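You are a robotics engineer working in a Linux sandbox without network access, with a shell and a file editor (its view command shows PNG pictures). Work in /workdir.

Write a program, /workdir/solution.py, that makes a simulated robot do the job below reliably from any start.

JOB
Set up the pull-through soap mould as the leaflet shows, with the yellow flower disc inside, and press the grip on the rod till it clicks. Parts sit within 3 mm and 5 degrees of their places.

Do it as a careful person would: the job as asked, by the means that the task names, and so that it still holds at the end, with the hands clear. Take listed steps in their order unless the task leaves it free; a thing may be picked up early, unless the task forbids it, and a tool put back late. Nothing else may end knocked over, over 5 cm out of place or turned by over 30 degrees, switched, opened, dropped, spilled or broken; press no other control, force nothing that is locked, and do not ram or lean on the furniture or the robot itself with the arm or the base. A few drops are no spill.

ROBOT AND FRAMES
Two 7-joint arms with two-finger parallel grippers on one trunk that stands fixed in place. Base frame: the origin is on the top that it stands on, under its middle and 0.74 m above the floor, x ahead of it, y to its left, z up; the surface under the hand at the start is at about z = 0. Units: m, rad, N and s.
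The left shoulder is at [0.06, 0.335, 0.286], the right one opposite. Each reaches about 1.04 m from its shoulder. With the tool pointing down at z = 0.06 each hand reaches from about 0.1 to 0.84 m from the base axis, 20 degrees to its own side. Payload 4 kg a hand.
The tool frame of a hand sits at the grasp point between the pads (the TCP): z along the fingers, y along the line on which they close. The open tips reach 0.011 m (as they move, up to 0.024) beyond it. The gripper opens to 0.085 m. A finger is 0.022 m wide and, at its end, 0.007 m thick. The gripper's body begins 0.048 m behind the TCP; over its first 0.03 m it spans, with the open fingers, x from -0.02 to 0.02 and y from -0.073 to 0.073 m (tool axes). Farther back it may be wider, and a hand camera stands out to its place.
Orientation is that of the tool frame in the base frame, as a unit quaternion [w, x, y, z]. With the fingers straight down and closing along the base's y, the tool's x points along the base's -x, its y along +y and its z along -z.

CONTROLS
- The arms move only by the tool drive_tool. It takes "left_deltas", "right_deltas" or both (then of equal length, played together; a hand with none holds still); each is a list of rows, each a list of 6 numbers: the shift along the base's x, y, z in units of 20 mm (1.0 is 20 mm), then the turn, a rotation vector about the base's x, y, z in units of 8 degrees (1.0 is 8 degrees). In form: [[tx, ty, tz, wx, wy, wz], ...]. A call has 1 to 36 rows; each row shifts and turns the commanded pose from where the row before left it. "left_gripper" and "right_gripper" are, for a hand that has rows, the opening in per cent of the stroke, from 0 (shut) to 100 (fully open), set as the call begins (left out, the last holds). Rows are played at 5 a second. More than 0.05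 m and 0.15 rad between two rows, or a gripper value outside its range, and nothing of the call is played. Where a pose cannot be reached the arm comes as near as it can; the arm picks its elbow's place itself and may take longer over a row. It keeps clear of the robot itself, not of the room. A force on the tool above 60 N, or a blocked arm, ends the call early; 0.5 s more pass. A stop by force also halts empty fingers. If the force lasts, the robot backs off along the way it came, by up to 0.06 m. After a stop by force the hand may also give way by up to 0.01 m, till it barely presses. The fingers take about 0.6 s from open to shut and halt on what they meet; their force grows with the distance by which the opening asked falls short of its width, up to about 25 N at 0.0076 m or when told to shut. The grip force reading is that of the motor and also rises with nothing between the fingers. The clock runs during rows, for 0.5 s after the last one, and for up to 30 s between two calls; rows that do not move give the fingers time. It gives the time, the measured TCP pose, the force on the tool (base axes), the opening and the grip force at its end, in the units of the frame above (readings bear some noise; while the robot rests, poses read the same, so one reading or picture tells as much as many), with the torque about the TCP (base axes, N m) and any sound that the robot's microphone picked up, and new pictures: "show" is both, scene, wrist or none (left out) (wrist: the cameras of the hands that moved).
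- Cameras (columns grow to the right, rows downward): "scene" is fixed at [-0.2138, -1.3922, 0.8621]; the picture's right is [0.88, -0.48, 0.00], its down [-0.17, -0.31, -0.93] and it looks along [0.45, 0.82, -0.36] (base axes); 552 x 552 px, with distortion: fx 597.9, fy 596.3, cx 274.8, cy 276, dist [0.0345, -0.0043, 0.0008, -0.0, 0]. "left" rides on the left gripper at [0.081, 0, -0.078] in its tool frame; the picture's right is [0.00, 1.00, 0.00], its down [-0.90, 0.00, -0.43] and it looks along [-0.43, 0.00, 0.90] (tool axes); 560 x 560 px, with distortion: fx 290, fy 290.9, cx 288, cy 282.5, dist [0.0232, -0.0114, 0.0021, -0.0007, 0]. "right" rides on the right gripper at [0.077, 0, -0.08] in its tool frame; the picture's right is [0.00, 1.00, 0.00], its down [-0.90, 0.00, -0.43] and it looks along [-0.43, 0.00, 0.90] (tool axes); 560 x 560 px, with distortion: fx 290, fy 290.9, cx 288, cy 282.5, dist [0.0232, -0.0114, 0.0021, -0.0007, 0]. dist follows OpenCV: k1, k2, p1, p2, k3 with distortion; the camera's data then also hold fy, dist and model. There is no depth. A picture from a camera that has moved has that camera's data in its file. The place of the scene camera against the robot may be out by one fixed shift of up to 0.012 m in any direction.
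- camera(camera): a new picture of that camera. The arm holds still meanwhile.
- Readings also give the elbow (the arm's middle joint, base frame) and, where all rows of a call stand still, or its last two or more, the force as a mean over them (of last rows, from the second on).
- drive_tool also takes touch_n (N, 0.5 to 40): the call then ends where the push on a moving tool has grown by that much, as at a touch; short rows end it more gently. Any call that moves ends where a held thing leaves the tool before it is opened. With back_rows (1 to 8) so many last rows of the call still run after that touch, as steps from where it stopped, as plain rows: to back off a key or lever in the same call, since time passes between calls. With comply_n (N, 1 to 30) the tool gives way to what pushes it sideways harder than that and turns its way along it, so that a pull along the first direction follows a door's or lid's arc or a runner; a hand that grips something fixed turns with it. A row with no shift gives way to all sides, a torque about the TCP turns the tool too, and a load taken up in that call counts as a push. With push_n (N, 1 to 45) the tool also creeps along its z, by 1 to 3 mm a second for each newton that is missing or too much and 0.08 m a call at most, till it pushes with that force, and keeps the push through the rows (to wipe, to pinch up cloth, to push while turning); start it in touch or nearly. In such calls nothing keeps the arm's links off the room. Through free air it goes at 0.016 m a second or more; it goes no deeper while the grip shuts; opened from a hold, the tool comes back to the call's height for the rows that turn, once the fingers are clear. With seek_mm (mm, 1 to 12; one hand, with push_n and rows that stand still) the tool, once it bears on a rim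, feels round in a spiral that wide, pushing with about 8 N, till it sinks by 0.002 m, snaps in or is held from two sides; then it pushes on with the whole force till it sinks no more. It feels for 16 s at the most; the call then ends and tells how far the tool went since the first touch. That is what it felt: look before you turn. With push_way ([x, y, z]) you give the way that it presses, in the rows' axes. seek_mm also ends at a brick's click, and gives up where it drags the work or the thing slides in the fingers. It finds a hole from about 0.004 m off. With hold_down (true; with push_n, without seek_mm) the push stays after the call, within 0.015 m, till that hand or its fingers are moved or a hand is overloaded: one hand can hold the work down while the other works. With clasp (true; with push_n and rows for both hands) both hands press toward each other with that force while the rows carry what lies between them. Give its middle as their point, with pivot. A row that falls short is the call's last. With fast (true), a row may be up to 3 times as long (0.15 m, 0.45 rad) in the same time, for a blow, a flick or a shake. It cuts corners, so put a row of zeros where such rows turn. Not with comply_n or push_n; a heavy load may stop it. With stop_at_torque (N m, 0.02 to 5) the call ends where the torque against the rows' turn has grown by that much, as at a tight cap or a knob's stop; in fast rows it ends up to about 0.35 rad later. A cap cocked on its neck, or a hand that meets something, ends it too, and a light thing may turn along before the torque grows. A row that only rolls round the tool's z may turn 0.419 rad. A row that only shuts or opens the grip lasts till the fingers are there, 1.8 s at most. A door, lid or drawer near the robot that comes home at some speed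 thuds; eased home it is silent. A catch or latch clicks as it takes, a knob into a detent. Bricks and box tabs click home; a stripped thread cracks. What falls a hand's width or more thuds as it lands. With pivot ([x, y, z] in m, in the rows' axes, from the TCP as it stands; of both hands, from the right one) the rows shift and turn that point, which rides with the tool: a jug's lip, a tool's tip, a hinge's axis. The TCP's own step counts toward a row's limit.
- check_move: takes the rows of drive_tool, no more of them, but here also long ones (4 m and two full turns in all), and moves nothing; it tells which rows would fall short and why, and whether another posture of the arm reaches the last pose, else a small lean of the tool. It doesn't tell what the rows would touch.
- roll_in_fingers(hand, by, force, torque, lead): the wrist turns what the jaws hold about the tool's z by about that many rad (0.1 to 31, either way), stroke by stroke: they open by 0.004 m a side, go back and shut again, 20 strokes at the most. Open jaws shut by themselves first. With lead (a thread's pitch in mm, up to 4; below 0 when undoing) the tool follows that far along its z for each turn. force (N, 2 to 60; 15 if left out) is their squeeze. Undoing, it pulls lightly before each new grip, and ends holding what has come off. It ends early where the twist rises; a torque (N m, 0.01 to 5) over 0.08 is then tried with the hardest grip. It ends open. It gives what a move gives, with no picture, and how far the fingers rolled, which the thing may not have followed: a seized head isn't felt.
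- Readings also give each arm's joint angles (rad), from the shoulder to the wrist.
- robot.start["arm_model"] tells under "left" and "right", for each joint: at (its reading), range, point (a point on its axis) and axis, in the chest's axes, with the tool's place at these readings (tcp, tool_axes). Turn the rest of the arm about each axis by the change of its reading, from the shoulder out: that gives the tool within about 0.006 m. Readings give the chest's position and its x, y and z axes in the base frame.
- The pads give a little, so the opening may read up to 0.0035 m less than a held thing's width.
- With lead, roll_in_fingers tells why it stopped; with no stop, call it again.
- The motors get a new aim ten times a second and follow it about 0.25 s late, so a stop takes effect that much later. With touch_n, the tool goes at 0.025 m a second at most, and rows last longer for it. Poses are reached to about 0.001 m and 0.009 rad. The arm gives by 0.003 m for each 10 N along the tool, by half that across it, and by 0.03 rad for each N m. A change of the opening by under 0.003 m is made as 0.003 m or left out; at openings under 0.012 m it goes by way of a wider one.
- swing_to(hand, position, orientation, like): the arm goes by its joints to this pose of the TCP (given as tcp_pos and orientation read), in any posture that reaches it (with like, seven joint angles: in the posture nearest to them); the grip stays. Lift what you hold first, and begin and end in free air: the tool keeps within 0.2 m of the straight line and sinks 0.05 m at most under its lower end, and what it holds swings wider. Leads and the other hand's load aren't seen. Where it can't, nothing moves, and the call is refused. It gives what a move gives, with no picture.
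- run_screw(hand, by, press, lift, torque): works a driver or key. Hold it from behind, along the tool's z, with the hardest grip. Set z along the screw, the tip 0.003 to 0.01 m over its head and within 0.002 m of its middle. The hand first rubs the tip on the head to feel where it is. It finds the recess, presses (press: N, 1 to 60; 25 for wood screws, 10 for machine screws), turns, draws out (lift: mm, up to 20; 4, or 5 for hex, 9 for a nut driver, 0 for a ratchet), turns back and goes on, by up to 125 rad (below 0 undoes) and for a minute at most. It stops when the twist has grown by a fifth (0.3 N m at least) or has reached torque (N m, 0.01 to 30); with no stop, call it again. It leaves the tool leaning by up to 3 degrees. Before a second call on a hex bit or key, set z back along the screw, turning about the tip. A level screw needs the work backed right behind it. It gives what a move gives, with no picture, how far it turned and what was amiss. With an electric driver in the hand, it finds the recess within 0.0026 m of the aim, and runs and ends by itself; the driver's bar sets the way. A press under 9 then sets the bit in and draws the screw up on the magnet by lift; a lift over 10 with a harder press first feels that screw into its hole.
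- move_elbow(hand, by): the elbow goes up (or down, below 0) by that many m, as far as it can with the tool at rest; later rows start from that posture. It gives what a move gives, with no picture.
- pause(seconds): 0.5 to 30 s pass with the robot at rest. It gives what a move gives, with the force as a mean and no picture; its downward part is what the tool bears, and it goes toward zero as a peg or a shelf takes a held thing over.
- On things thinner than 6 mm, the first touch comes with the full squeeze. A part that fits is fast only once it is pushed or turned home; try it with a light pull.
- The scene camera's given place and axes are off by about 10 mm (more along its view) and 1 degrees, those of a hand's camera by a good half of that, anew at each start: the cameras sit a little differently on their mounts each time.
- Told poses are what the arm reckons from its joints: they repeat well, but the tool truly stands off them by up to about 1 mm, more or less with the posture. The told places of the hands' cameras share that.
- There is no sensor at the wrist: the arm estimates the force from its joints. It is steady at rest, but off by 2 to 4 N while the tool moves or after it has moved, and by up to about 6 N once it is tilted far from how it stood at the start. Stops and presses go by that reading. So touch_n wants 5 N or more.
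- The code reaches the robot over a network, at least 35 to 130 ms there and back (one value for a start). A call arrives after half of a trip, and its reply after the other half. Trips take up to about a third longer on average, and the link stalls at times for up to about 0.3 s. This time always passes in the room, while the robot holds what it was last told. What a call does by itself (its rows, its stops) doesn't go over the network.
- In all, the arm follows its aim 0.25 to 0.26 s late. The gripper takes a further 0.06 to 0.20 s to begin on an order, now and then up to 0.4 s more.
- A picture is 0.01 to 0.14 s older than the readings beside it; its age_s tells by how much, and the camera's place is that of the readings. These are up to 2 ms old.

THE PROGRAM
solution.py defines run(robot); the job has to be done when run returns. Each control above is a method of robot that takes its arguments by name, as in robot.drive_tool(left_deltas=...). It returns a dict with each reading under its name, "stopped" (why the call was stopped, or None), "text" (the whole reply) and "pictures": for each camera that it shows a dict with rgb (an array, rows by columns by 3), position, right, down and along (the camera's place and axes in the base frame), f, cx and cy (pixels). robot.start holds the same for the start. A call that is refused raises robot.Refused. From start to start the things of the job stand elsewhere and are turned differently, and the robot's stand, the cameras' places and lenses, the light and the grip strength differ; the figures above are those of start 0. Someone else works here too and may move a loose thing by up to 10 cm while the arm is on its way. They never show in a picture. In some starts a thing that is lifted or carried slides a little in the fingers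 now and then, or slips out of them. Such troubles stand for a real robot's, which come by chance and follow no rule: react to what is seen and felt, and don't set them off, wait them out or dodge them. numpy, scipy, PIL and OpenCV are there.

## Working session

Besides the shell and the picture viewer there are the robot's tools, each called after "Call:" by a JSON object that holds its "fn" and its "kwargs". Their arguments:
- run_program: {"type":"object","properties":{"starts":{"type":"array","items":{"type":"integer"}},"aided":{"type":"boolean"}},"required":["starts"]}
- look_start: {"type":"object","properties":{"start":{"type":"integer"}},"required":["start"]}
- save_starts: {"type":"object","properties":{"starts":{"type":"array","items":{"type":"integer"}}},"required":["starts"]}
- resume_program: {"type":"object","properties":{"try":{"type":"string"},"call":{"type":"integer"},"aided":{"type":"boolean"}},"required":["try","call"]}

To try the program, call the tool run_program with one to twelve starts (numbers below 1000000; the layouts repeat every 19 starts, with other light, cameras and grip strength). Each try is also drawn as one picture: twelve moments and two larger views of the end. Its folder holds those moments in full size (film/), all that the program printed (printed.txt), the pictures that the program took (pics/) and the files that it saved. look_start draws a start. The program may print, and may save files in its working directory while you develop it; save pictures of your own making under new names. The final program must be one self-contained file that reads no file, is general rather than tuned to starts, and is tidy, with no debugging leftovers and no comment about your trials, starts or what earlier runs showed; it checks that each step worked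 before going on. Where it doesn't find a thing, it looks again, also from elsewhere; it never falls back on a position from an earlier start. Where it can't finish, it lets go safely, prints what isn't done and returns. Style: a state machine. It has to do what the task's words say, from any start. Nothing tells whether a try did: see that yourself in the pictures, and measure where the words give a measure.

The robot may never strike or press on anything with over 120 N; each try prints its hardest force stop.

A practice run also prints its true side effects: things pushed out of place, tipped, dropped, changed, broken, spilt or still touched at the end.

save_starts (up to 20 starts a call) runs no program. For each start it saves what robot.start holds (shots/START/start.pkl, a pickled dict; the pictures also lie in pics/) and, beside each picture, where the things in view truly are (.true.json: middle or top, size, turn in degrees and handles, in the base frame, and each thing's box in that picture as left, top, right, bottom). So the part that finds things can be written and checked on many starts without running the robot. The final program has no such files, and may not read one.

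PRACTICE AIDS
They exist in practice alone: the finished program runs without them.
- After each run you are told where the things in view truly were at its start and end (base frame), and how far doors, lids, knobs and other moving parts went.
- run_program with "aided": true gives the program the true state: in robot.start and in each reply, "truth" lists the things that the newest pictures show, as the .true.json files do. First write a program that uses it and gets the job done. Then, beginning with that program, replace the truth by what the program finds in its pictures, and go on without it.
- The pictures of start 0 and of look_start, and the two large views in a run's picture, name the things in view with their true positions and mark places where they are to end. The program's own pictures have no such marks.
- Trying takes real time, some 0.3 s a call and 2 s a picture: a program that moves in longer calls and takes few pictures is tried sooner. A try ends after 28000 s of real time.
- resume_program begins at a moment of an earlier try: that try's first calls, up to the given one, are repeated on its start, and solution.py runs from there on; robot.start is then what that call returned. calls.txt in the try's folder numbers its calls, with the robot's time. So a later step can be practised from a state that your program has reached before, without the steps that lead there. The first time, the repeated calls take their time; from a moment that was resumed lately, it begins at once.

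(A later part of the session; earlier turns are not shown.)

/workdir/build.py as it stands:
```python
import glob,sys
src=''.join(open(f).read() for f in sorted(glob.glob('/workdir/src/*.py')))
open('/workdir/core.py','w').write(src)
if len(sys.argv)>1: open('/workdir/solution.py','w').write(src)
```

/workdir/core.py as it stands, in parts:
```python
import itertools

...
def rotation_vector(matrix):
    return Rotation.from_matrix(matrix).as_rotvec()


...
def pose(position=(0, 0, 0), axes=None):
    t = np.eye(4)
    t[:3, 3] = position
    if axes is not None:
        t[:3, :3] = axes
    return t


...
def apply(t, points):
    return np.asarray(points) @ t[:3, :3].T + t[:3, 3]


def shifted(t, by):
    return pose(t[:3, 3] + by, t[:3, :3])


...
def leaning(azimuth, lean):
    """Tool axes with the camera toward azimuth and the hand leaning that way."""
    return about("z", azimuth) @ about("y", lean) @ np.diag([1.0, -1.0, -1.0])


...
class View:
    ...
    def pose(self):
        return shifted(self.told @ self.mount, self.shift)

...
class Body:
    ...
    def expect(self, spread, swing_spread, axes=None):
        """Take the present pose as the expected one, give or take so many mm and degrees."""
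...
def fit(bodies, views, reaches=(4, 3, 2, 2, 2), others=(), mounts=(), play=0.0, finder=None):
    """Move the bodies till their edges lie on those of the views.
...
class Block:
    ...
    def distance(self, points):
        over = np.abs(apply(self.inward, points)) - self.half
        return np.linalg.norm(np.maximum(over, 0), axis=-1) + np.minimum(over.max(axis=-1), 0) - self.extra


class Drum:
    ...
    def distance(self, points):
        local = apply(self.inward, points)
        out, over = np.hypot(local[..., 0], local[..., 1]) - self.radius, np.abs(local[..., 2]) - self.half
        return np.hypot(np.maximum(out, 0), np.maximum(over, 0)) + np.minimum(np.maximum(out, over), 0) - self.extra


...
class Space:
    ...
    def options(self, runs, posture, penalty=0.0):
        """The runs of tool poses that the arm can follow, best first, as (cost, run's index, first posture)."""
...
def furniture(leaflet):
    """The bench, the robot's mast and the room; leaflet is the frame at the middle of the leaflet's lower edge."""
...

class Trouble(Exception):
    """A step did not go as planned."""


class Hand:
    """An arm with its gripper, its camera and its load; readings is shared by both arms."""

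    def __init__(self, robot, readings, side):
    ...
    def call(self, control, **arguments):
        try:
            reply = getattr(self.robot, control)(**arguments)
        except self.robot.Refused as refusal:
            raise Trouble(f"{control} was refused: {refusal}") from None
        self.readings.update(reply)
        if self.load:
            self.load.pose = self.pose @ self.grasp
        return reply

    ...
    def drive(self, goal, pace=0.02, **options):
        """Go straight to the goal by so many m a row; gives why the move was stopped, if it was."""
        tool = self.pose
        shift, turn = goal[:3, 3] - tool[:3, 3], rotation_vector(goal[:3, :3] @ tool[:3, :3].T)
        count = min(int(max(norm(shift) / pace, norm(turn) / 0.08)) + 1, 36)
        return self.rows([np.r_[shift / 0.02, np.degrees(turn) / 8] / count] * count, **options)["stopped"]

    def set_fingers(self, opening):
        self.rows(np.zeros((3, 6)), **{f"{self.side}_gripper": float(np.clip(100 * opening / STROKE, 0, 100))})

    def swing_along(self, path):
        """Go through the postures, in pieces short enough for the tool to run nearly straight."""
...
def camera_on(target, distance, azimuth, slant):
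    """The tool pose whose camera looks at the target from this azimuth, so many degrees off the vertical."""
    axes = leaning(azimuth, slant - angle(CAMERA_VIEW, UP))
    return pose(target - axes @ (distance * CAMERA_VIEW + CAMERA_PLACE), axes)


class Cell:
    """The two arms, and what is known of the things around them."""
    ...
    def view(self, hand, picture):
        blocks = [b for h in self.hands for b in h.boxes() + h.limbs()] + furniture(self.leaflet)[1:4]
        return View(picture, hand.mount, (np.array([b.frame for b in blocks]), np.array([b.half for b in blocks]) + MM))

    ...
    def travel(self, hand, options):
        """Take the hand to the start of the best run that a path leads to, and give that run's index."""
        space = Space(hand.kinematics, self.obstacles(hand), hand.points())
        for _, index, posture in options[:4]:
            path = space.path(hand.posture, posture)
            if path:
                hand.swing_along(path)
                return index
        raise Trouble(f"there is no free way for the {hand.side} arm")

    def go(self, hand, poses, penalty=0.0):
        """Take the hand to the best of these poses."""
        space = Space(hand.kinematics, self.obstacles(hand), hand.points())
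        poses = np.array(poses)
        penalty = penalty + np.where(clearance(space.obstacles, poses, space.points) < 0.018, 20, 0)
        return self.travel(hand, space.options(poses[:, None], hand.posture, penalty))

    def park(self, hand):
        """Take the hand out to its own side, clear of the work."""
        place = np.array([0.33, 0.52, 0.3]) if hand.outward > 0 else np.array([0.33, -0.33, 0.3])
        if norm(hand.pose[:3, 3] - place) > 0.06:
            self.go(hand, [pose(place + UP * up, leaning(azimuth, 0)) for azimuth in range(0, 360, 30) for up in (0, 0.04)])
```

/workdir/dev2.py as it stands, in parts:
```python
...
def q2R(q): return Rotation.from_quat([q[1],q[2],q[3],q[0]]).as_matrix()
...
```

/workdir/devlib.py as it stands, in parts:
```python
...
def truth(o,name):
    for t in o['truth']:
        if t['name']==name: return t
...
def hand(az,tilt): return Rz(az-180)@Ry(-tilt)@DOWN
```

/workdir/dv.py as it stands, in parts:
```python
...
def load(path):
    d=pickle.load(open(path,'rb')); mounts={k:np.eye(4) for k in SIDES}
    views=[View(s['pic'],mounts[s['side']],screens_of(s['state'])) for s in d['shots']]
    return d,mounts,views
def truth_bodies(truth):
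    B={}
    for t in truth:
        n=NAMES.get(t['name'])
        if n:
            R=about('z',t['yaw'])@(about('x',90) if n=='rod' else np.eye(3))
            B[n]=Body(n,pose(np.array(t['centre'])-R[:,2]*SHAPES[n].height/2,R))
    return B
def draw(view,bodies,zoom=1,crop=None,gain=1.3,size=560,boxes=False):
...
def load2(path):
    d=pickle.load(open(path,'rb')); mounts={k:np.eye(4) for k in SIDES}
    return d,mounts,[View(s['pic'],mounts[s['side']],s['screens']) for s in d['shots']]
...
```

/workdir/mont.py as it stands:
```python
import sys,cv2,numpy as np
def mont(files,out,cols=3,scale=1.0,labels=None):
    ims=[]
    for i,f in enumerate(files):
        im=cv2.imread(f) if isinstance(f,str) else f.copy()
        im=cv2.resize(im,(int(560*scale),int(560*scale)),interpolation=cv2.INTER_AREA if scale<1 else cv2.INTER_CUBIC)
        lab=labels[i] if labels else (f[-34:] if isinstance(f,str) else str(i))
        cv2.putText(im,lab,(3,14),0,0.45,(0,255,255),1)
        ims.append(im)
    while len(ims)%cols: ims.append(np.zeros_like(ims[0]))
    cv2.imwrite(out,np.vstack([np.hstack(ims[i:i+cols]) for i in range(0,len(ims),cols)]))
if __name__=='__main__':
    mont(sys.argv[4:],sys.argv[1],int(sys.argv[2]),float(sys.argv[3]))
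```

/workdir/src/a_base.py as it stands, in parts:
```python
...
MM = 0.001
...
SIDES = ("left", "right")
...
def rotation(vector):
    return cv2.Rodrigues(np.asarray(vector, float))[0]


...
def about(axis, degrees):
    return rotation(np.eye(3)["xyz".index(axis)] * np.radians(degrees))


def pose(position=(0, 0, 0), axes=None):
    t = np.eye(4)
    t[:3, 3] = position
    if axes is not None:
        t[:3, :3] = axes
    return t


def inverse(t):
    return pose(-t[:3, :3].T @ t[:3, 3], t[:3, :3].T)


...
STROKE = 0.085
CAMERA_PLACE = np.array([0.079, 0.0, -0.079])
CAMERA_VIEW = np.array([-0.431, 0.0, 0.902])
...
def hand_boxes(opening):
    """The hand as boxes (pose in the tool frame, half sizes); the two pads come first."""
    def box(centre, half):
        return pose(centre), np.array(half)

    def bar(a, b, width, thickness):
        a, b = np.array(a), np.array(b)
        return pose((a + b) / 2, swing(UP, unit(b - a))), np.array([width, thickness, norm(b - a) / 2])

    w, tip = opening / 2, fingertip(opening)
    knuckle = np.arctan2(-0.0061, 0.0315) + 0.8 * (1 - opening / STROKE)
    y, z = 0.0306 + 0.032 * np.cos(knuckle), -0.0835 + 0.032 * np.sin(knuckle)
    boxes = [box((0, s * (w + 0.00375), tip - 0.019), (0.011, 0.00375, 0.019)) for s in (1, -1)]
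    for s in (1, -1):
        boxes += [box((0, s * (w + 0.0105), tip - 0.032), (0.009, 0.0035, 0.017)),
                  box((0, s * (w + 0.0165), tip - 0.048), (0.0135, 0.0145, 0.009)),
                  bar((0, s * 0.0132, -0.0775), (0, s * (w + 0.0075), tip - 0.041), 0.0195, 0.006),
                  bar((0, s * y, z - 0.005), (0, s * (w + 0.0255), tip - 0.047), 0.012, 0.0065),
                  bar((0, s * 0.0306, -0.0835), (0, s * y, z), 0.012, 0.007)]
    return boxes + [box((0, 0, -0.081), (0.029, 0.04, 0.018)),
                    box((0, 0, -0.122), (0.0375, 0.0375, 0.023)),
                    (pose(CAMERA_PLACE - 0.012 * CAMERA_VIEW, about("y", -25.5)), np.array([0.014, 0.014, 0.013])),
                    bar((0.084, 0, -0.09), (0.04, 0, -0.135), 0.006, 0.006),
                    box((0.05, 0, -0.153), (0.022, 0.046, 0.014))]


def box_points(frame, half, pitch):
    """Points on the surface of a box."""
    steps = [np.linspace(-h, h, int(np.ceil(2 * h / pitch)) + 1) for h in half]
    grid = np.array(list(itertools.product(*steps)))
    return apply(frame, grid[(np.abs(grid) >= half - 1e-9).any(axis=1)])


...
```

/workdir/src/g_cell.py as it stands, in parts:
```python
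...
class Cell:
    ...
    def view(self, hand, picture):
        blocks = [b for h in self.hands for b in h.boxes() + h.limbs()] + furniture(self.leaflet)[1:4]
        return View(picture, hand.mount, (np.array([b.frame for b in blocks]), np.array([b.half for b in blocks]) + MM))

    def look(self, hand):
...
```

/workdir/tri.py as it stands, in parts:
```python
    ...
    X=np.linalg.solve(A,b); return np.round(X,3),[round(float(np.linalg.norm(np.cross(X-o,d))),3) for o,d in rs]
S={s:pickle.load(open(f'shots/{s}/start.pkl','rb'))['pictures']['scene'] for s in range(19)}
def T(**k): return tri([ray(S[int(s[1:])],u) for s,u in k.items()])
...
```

View /workdir/v/a.png

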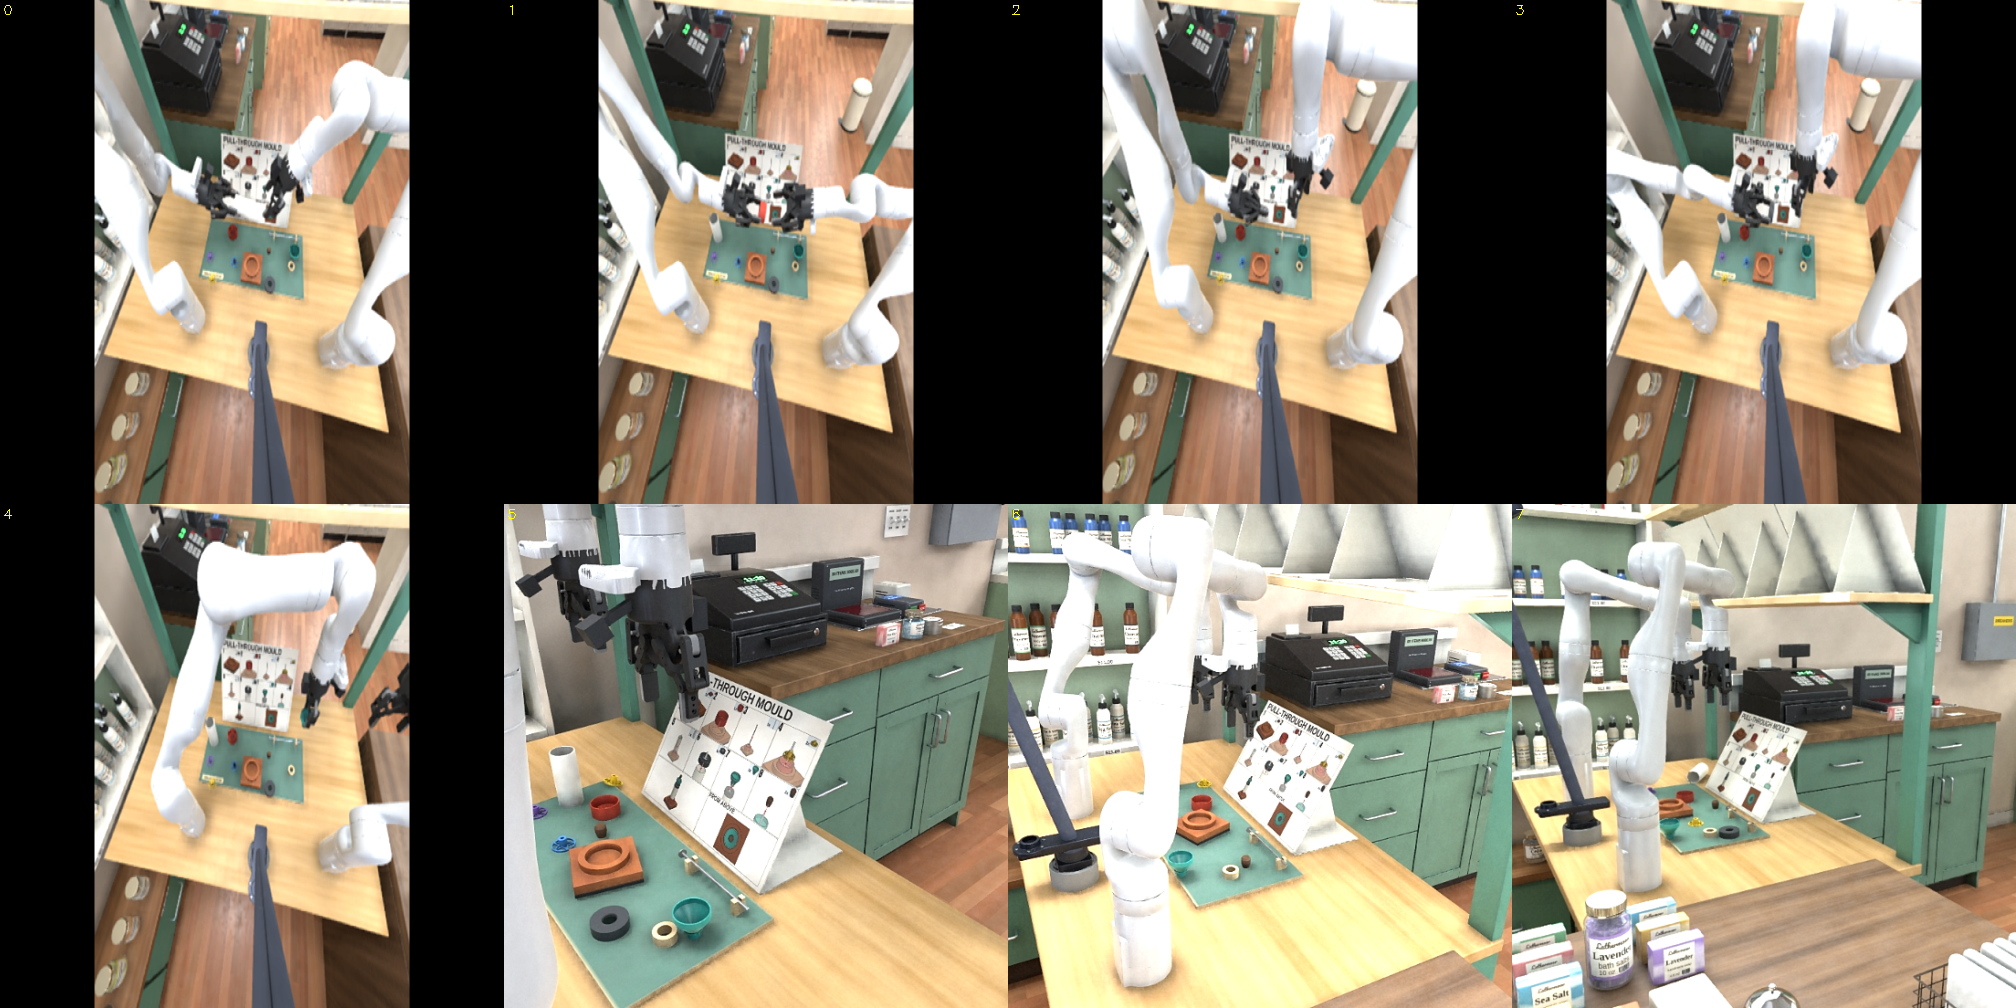

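```bash
cd /workdir && python3 - <<'E'
s=open('src/f_hand.py').read()
s=s.replace('''class Trouble(Exception):
    """A step did not go as planned."""
''','''class Trouble(Exception):
    """A step did not go as planned."""


class Refusal(Trouble):
    """The robot refused a call, and nothing moved."""
''').replace('raise Trouble(f"{control} was refused','raise Refusal(f"{control} was refused')
open('src/f_hand.py','w').write(s)
s=open('src/g_cell.py').read()
s=s.replace('''        for _, index, posture in options[:4]:
            path = space.path(hand.posture, posture)
            if path:
                hand.swing_along(path)
                return index
''','''        for _, index, posture in options[:6]:
            path = space.path(hand.posture, posture)
            if path:
                with contextlib.suppress(Refusal):
                    hand.swing_along(path)
                    return index
''')
open('src/g_cell.py','w').write(s)
s=open('src/a_base.py').read()
s=s.replace("import itertools","import contextlib\nimport itertools")
open('src/a_base.py','w').write(s)
E
python3 build.py
cat > spy.py <<'E'
# development wrapper: logs calls, keeps pictures with their state
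import sys; sys.path.insert(0,'/workdir')
import core,pickle,time,numpy as np
class Spy:
    def __init__(s,robot,verbose=False):
        s._r=robot; s.start=robot.start; s.Refused=robot.Refused; s.n=0; s.verbose=verbose; s.truth={}; s.note(robot.start)
    def note(s,o):
        for t in o.get('truth') or []:
            if t['centre'][2]<0.55: s.truth[t['name']]=t
    def __getattr__(s,name):
        f=getattr(s._r,name)
        def g(**k):
            try: o=f(**k)
            except s.Refused as e:
                print('   !! refused',name,e,{a:np.round(b,2).tolist() if isinstance(b,list) else b for a,b in k.items() if 'deltas' not in a}); raise
            s.n+=1; s.note(o)
            extra=[l for l in o['text'].split('\n') if not l.startswith(('t:','left_','right_','chest','head pan','left joints','right joints','picture','truth'))]
            if name!='camera' and (extra or s.verbose): print('   #%d %s'%(s.n,name),' | '.join(extra)[:400])
            return o
        return g
E
cat > solution.py <<'E'
import sys; sys.path.insert(0,'/workdir')
from core import *
from spy import Spy
import pickle,time
def run(robot):
    robot=Spy(robot); C=Cell(robot); shots=[]
    def keep(h,pic,tag):
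        v=C.view(h,pic); shots.append(dict(side=h.side,pic=pic,screens=v.screens,state={a:b for a,b in h.readings.items() if a not in('pictures','truth','arm_model')},tag=tag))
    def pic(h,tag): keep(h,robot.camera(camera=h.side)['pictures'][h.side],tag)
    b=np.array(robot.truth['column mould kit board']['centre'])*[1,1,0]
    lf=robot.truth['leaflet']
    C.leaflet=pose([lf['centre'][0]-0.097,lf['centre'][1],0])
    for h in C.hands: keep(h,robot.start['pictures'][h.side],'start')
    for h in C.hands: h.drive(shifted(h.pose,[-0.05,0,0]))
    C.park(C.hands[1])
    for h in C.hands:
        sg=h.outward
        for az,sl,d,x,y in ((180,22,0.41,0.02,0.17),(270,26,0.38,0,0.2),(0,22,0.37,-0.08,0.13),(60,45,0.4,-0.04,0.03)):
            c=[(camera_on(b+[x,y*sg,0],d+e,(az+a)*sg,sl),abs(a)/20+e*30) for a in (0,-15,15,-30,30) for e in (0,0.03,0.06)]
            try:
                i=C.go(h,[x[0] for x in c],np.array([x[1] for x in c])); pic(h,'survey')
            except Trouble as e: print(h.side,az,e)
        C.park(h)
    if HANDPICS:
        L,R=C.hands
        C.go(L,[pose((0.3,0.2,0.2),leaning(0,0))])
        C.go(R,[camera_on(np.array([0.3,0.2,0.26]),0.24,-90,90)])
        for az,op in ((0,0.085),(0,0.015),(-90,0.015),(-90,0.05),(-180,0.05),(90,0.085),(90,0.015)):
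            try: C.go(L,[pose((0.3,0.2,0.2),leaning(az,0))]); L.set_fingers(op); pic(R,'hand')
            except Trouble as e: print(e)
    pickle.dump(dict(truth=list(robot.truth.values()),shots=shots),open('data.pkl','wb'))
HANDPICS=True
E
```

```text
(no output)
```

Call:
{"fn": "run_program", "kwargs": {"starts": [24], "aided": true}}

```text
start 24: the program ran to its end; ended at 101 s after 52 calls; force stops 0; side effects: none; picture: runs/012_start24/film.png
truly, at the start (base frame, m): column mould foot middle [0.27, 0.085, 0.028], turned -90.0 degrees; mould end cap middle [0.36, -0.05, 0.023], turned -53.0 degrees; pull rod middle [0.424, -0.093, 0.032], turned 0.0 degrees; flower pattern disc middle [0.428, 0.364, 0.018], turned -159.0 degrees; mould pipe middle [0.353, 0.307, 0.069], turned 63.0 degrees; guide collar middle [0.203, -0.021, 0.018], turned 2.0 degrees; pouring spout middle [0.362, -0.158, 0.033], turned 78.0 degrees; rod grip middle [0.448, 0.107, 0.022], turned 45.0 degrees; wheel pattern disc middle [0.285, 0.332, 0.018], turned -90.0 degrees; star pattern disc middle [0.285, 0.188, 0.018], turned -90.0 degrees; leaflet middle [0.578, 0.083, 0.133], turned -90.0 degrees; column mould kit board middle [0.33, 0.085, 0.018], turned -90.0 degrees; leaflet middle [0.556, 0.085, 0.773], turned 90.0 degrees
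truly, at the end (base frame, m): column mould foot middle [0.27, 0.085, 0.028], turned -90.0 degrees; mould end cap middle [0.36, -0.05, 0.023], turned -53.0 degrees; pull rod middle [0.424, -0.093, 0.032], turned 0.0 degrees; flower pattern disc middle [0.428, 0.364, 0.018], turned -159.0 degrees; mould pipe middle [0.353, 0.307, 0.069], turned 63.0 degrees; guide collar middle [0.203, -0.021, 0.018], turned 2.0 degrees; pouring spout middle [0.362, -0.158, 0.033], turned 78.0 degrees; rod grip middle [0.448, 0.107, 0.022], turned 45.0 degrees; star pattern disc middle [0.285, 0.188, 0.018], turned -90.0 degrees; wheel pattern disc middle [0.285, 0.332, 0.018], turned -90.0 degrees; column mould kit board middle [0.33, 0.085, 0.018], turned -90.0 degrees; leaflet middle [0.578, 0.083, 0.133], turned -90.0 degrees
```

```bash
cd /workdir && cat > t4.py <<'E'
from dv import *
import sys
d,mounts,views=load2(sys.argv[1])
B=truth_bodies(d['truth']); bodies=list(B.values())
sv=[v for v,s in zip(views,d['shots']) if s['tag']=='survey']
for b in bodies:
    if b.name!='rod': b.expect((30,30,30),(0.05,0.05,30))
fit(bodies,sv,(8,8,6,5,4,3,2,2),mounts=list(mounts.values()))
for k,m in mounts.items(): print(k,np.round(m[:3,3]*1000,2),np.round(np.degrees(rotation_vector(m[:3,:3])),2))
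ims=[]
for v,s in zip(views,d['shots']):
    if s['tag']=='hand':
        st=s['state']; T=pose(st['left_tcp_pos'],q2R(st['left_orientation']))
        v.screens=(v.screens[0][:17],v.screens[1][:17])
        ims.append(draw(v,[],2.0,apply(T,[0.0,0,-0.07]),gain=2.5,boxes=True))
mont(ims,'v/a.png',4,0.9)
E
python3 t4.py runs/012_start24/data.pkl
```

```text
left [-2.8  -2.1  -3.58] [-0.18  0.94 -0.35]
right [  7.24   1.13 -13.61] [-0.16  0.01 -0.84]
```

View /workdir/v/a.png

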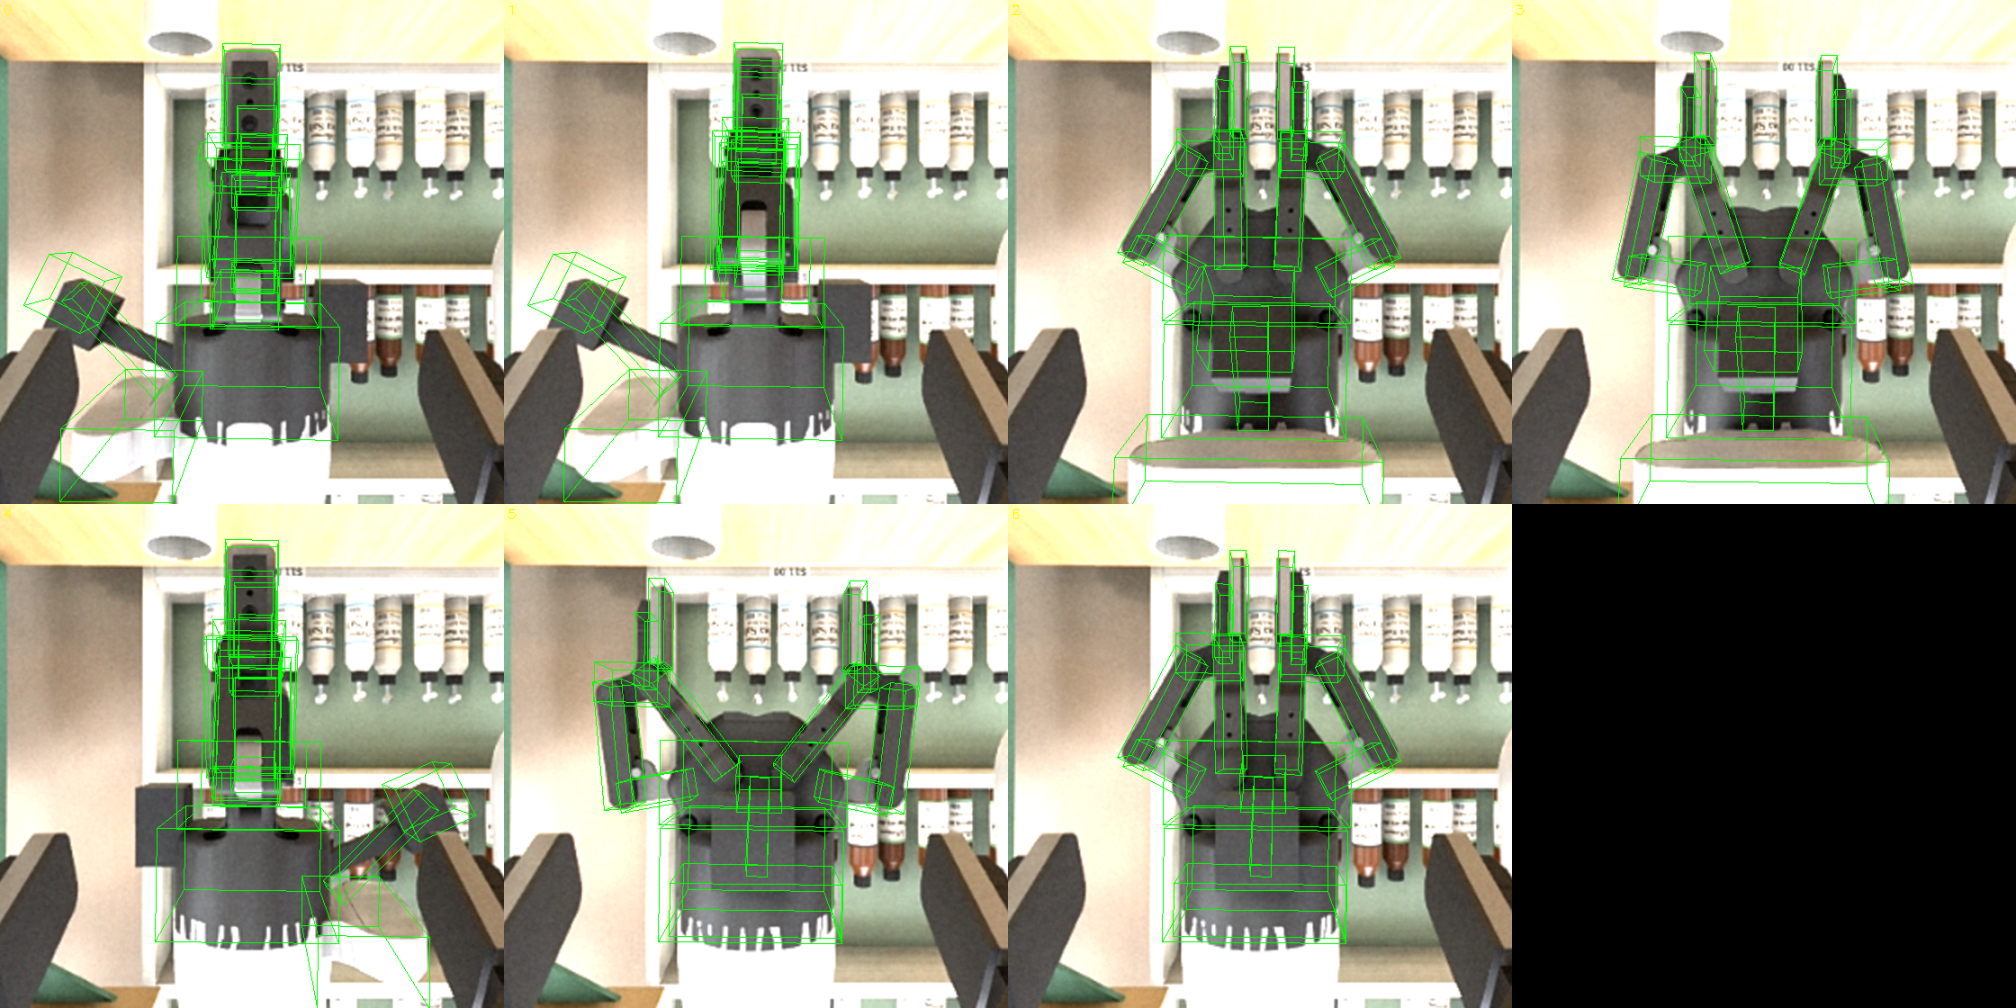

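```bash
cd /workdir && python3 - <<'E'
from dv import *
import glob
for f in [f'shots/{s}/start.pkl' for s in range(0,19,2)]:
    st=pickle.load(open(f,'rb')); o=[]
    for k in SIDES:
        T=pose(st[k+'_tcp_pos'],q2R(st[k+'_orientation'])); p=st['pictures'][k]
        o+=[np.round(apply(inverse(T),p['position'])*1000,1),np.round(T[:3,:3].T@p['along'],3),p['f']]
    print(*o)
d,mounts,views=load2('runs/012_start24/data.pkl')
for v,s in zip(views[:2],d['shots']):
    st=s['state'];k=s['side']; T=pose(st[k+'_tcp_pos'],q2R(st[k+'_orientation'])); print(np.round(apply(inverse(T),v.pose[:3,3])*1000,1))
s=open('src/a_base.py').read()
a=s.index('    return boxes + [box((0, 0, -0.081)'); b=s.index('def box_points')
s=s[:a]+'''    return boxes + [box((0, 0, -0.059), (0.014, 0.022, 0.011)),
                    box((0, 0, -0.083), (0.016, 0.04, 0.015)),
                    box((0, 0, -0.121), (0.0375, 0.0375, 0.024)),
                    box((-0.041, 0, -0.1), (0.011, 0.018, 0.017)),
                    (pose(CAMERA_PLACE - 0.018 * CAMERA_VIEW, about("y", -25.5)), np.array([0.015, 0.023, 0.015])),
                    bar((0.08, 0, -0.095), (0.035, 0, -0.12), 0.006, 0.006),
                    box((0.05, 0, -0.153), (0.022, 0.046, 0.014))]


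'''+s[b:]
open('src/a_base.py','w').write(s)
E
python3 build.py; sed -i 's/^HANDPICS=True/HANDPICS=False/' solution.py; cat > t5.py <<'E'
from dv import *
d,mounts,views=load2('runs/012_start24/data.pkl')
mounts['right'][:]=pose(np.array([7.24,1.13,-13.61])*MM,rotation(np.radians([-0.16,0.01,-0.84])))
ims=[]
for i in (10,12,14):
    v,s=views[i],d['shots'][i]
    st=s['state']; T=pose(st['left_tcp_pos'],q2R(st['left_orientation']))
    hb=hand_boxes(st['left_opening'])[12:]
    v.screens=(np.array([T@f for f,h in hb]),np.array([h+MM for f,h in hb]))
    ims.append(draw(v,[],2.0,apply(T,[0.0,0,-0.07]),gain=2.5,boxes=True))
mont(ims,'v/a.png',3,0.9)
E
python3 t5.py
```

```text
[ 80.6  -0.1 -77.8] [-0.431  0.     0.903] 290.0 [ 76.8  -0.1 -80.1] [-0.431  0.002  0.902] 290.0
[ 77.3  -0.5 -80. ] [-0.43  -0.     0.903] 290.0 [ 76.9  -0.6 -80.1] [-0.429  0.     0.904] 290.0
[ 77.   -0.2 -80. ] [-0.43  -0.002  0.903] 290.0 [ 77.   -0.1 -79.9] [-0.43  -0.001  0.903] 290.0
[ 77.1   0.1 -80. ] [-0.43  -0.001  0.903] 290.0 [ 77.5  -0.1 -79.9] [-0.431  0.     0.902] 290.0
[ 77.1   0.  -80. ] [-0.431 -0.     0.902] 290.0 [ 77.    0.1 -80.2] [-0.432 -0.     0.902] 290.0
[ 77.2   0.  -80. ] [-0.428  0.001  0.904] 290.0 [ 77.2  -0.1 -80. ] [-0.428  0.001  0.904] 290.0
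[ 76.9   0.6 -79.9] [-0.432 -0.002  0.902] 290.0 [ 77.1   0.3 -80.1] [-0.431 -0.002  0.902] 290.0
[ 76.5   0.2 -80. ] [-0.432 -0.001  0.902] 290.0 [ 76.3  -0.1 -80.1] [-0.431  0.     0.902] 290.0
[ 77.1  -0.1 -80.1] [-0.43   0.     0.903] 290.0 [ 77.3  -0.2 -79.9] [-0.431 -0.     0.902] 290.0
[ 76.8  -0.  -80. ] [-0.429  0.001  0.903] 290.0 [ 73.6  -0.2 -73.2] [-0.429  0.001  0.903] 290.0
[ 76.6  -0.2 -79.9]
[ 75.9  -0.1 -78.5]
```

View /workdir/v/a.png

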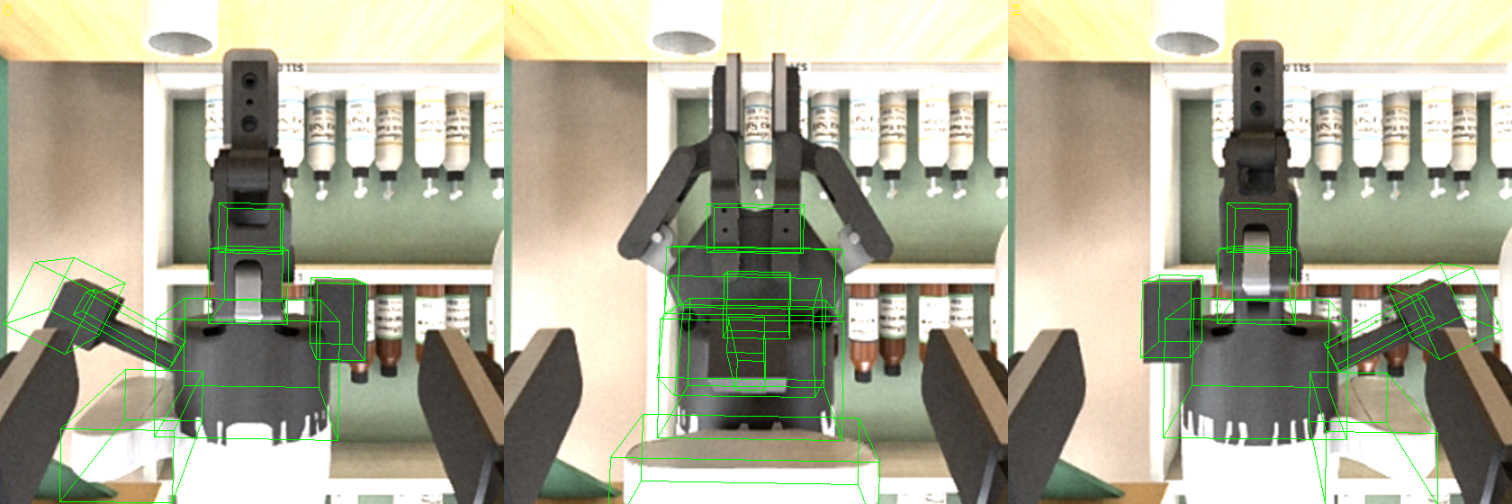

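```bash
cd /workdir && python3 - <<'E'
s=open('src/a_base.py').read()
s=s.replace("CAMERA_PLACE = np.array([0.079, 0.0, -0.079])","CAMERA_PLACE = np.array([0.077, 0.0, -0.08])")
s=s.replace('(pose(CAMERA_PLACE - 0.018 * CAMERA_VIEW, about("y", -25.5)), np.array([0.015, 0.023, 0.015])),','(pose((0.075, 0, -0.094), about("y", -25.5)), np.array([0.014, 0.02, 0.014])),')
open('src/a_base.py','w').write(s)
s=open('src/g_cell.py').read()
s=s.replace('''furniture(self.leaflet)[1:4]
''','''furniture(self.leaflet)[1:4]
        blocks = [b for b in blocks if b.distance(np.array(picture["position"])) > 0.025]
''')
open('src/g_cell.py','w').write(s)
E
python3 build.py
```

```text
(no output)
```

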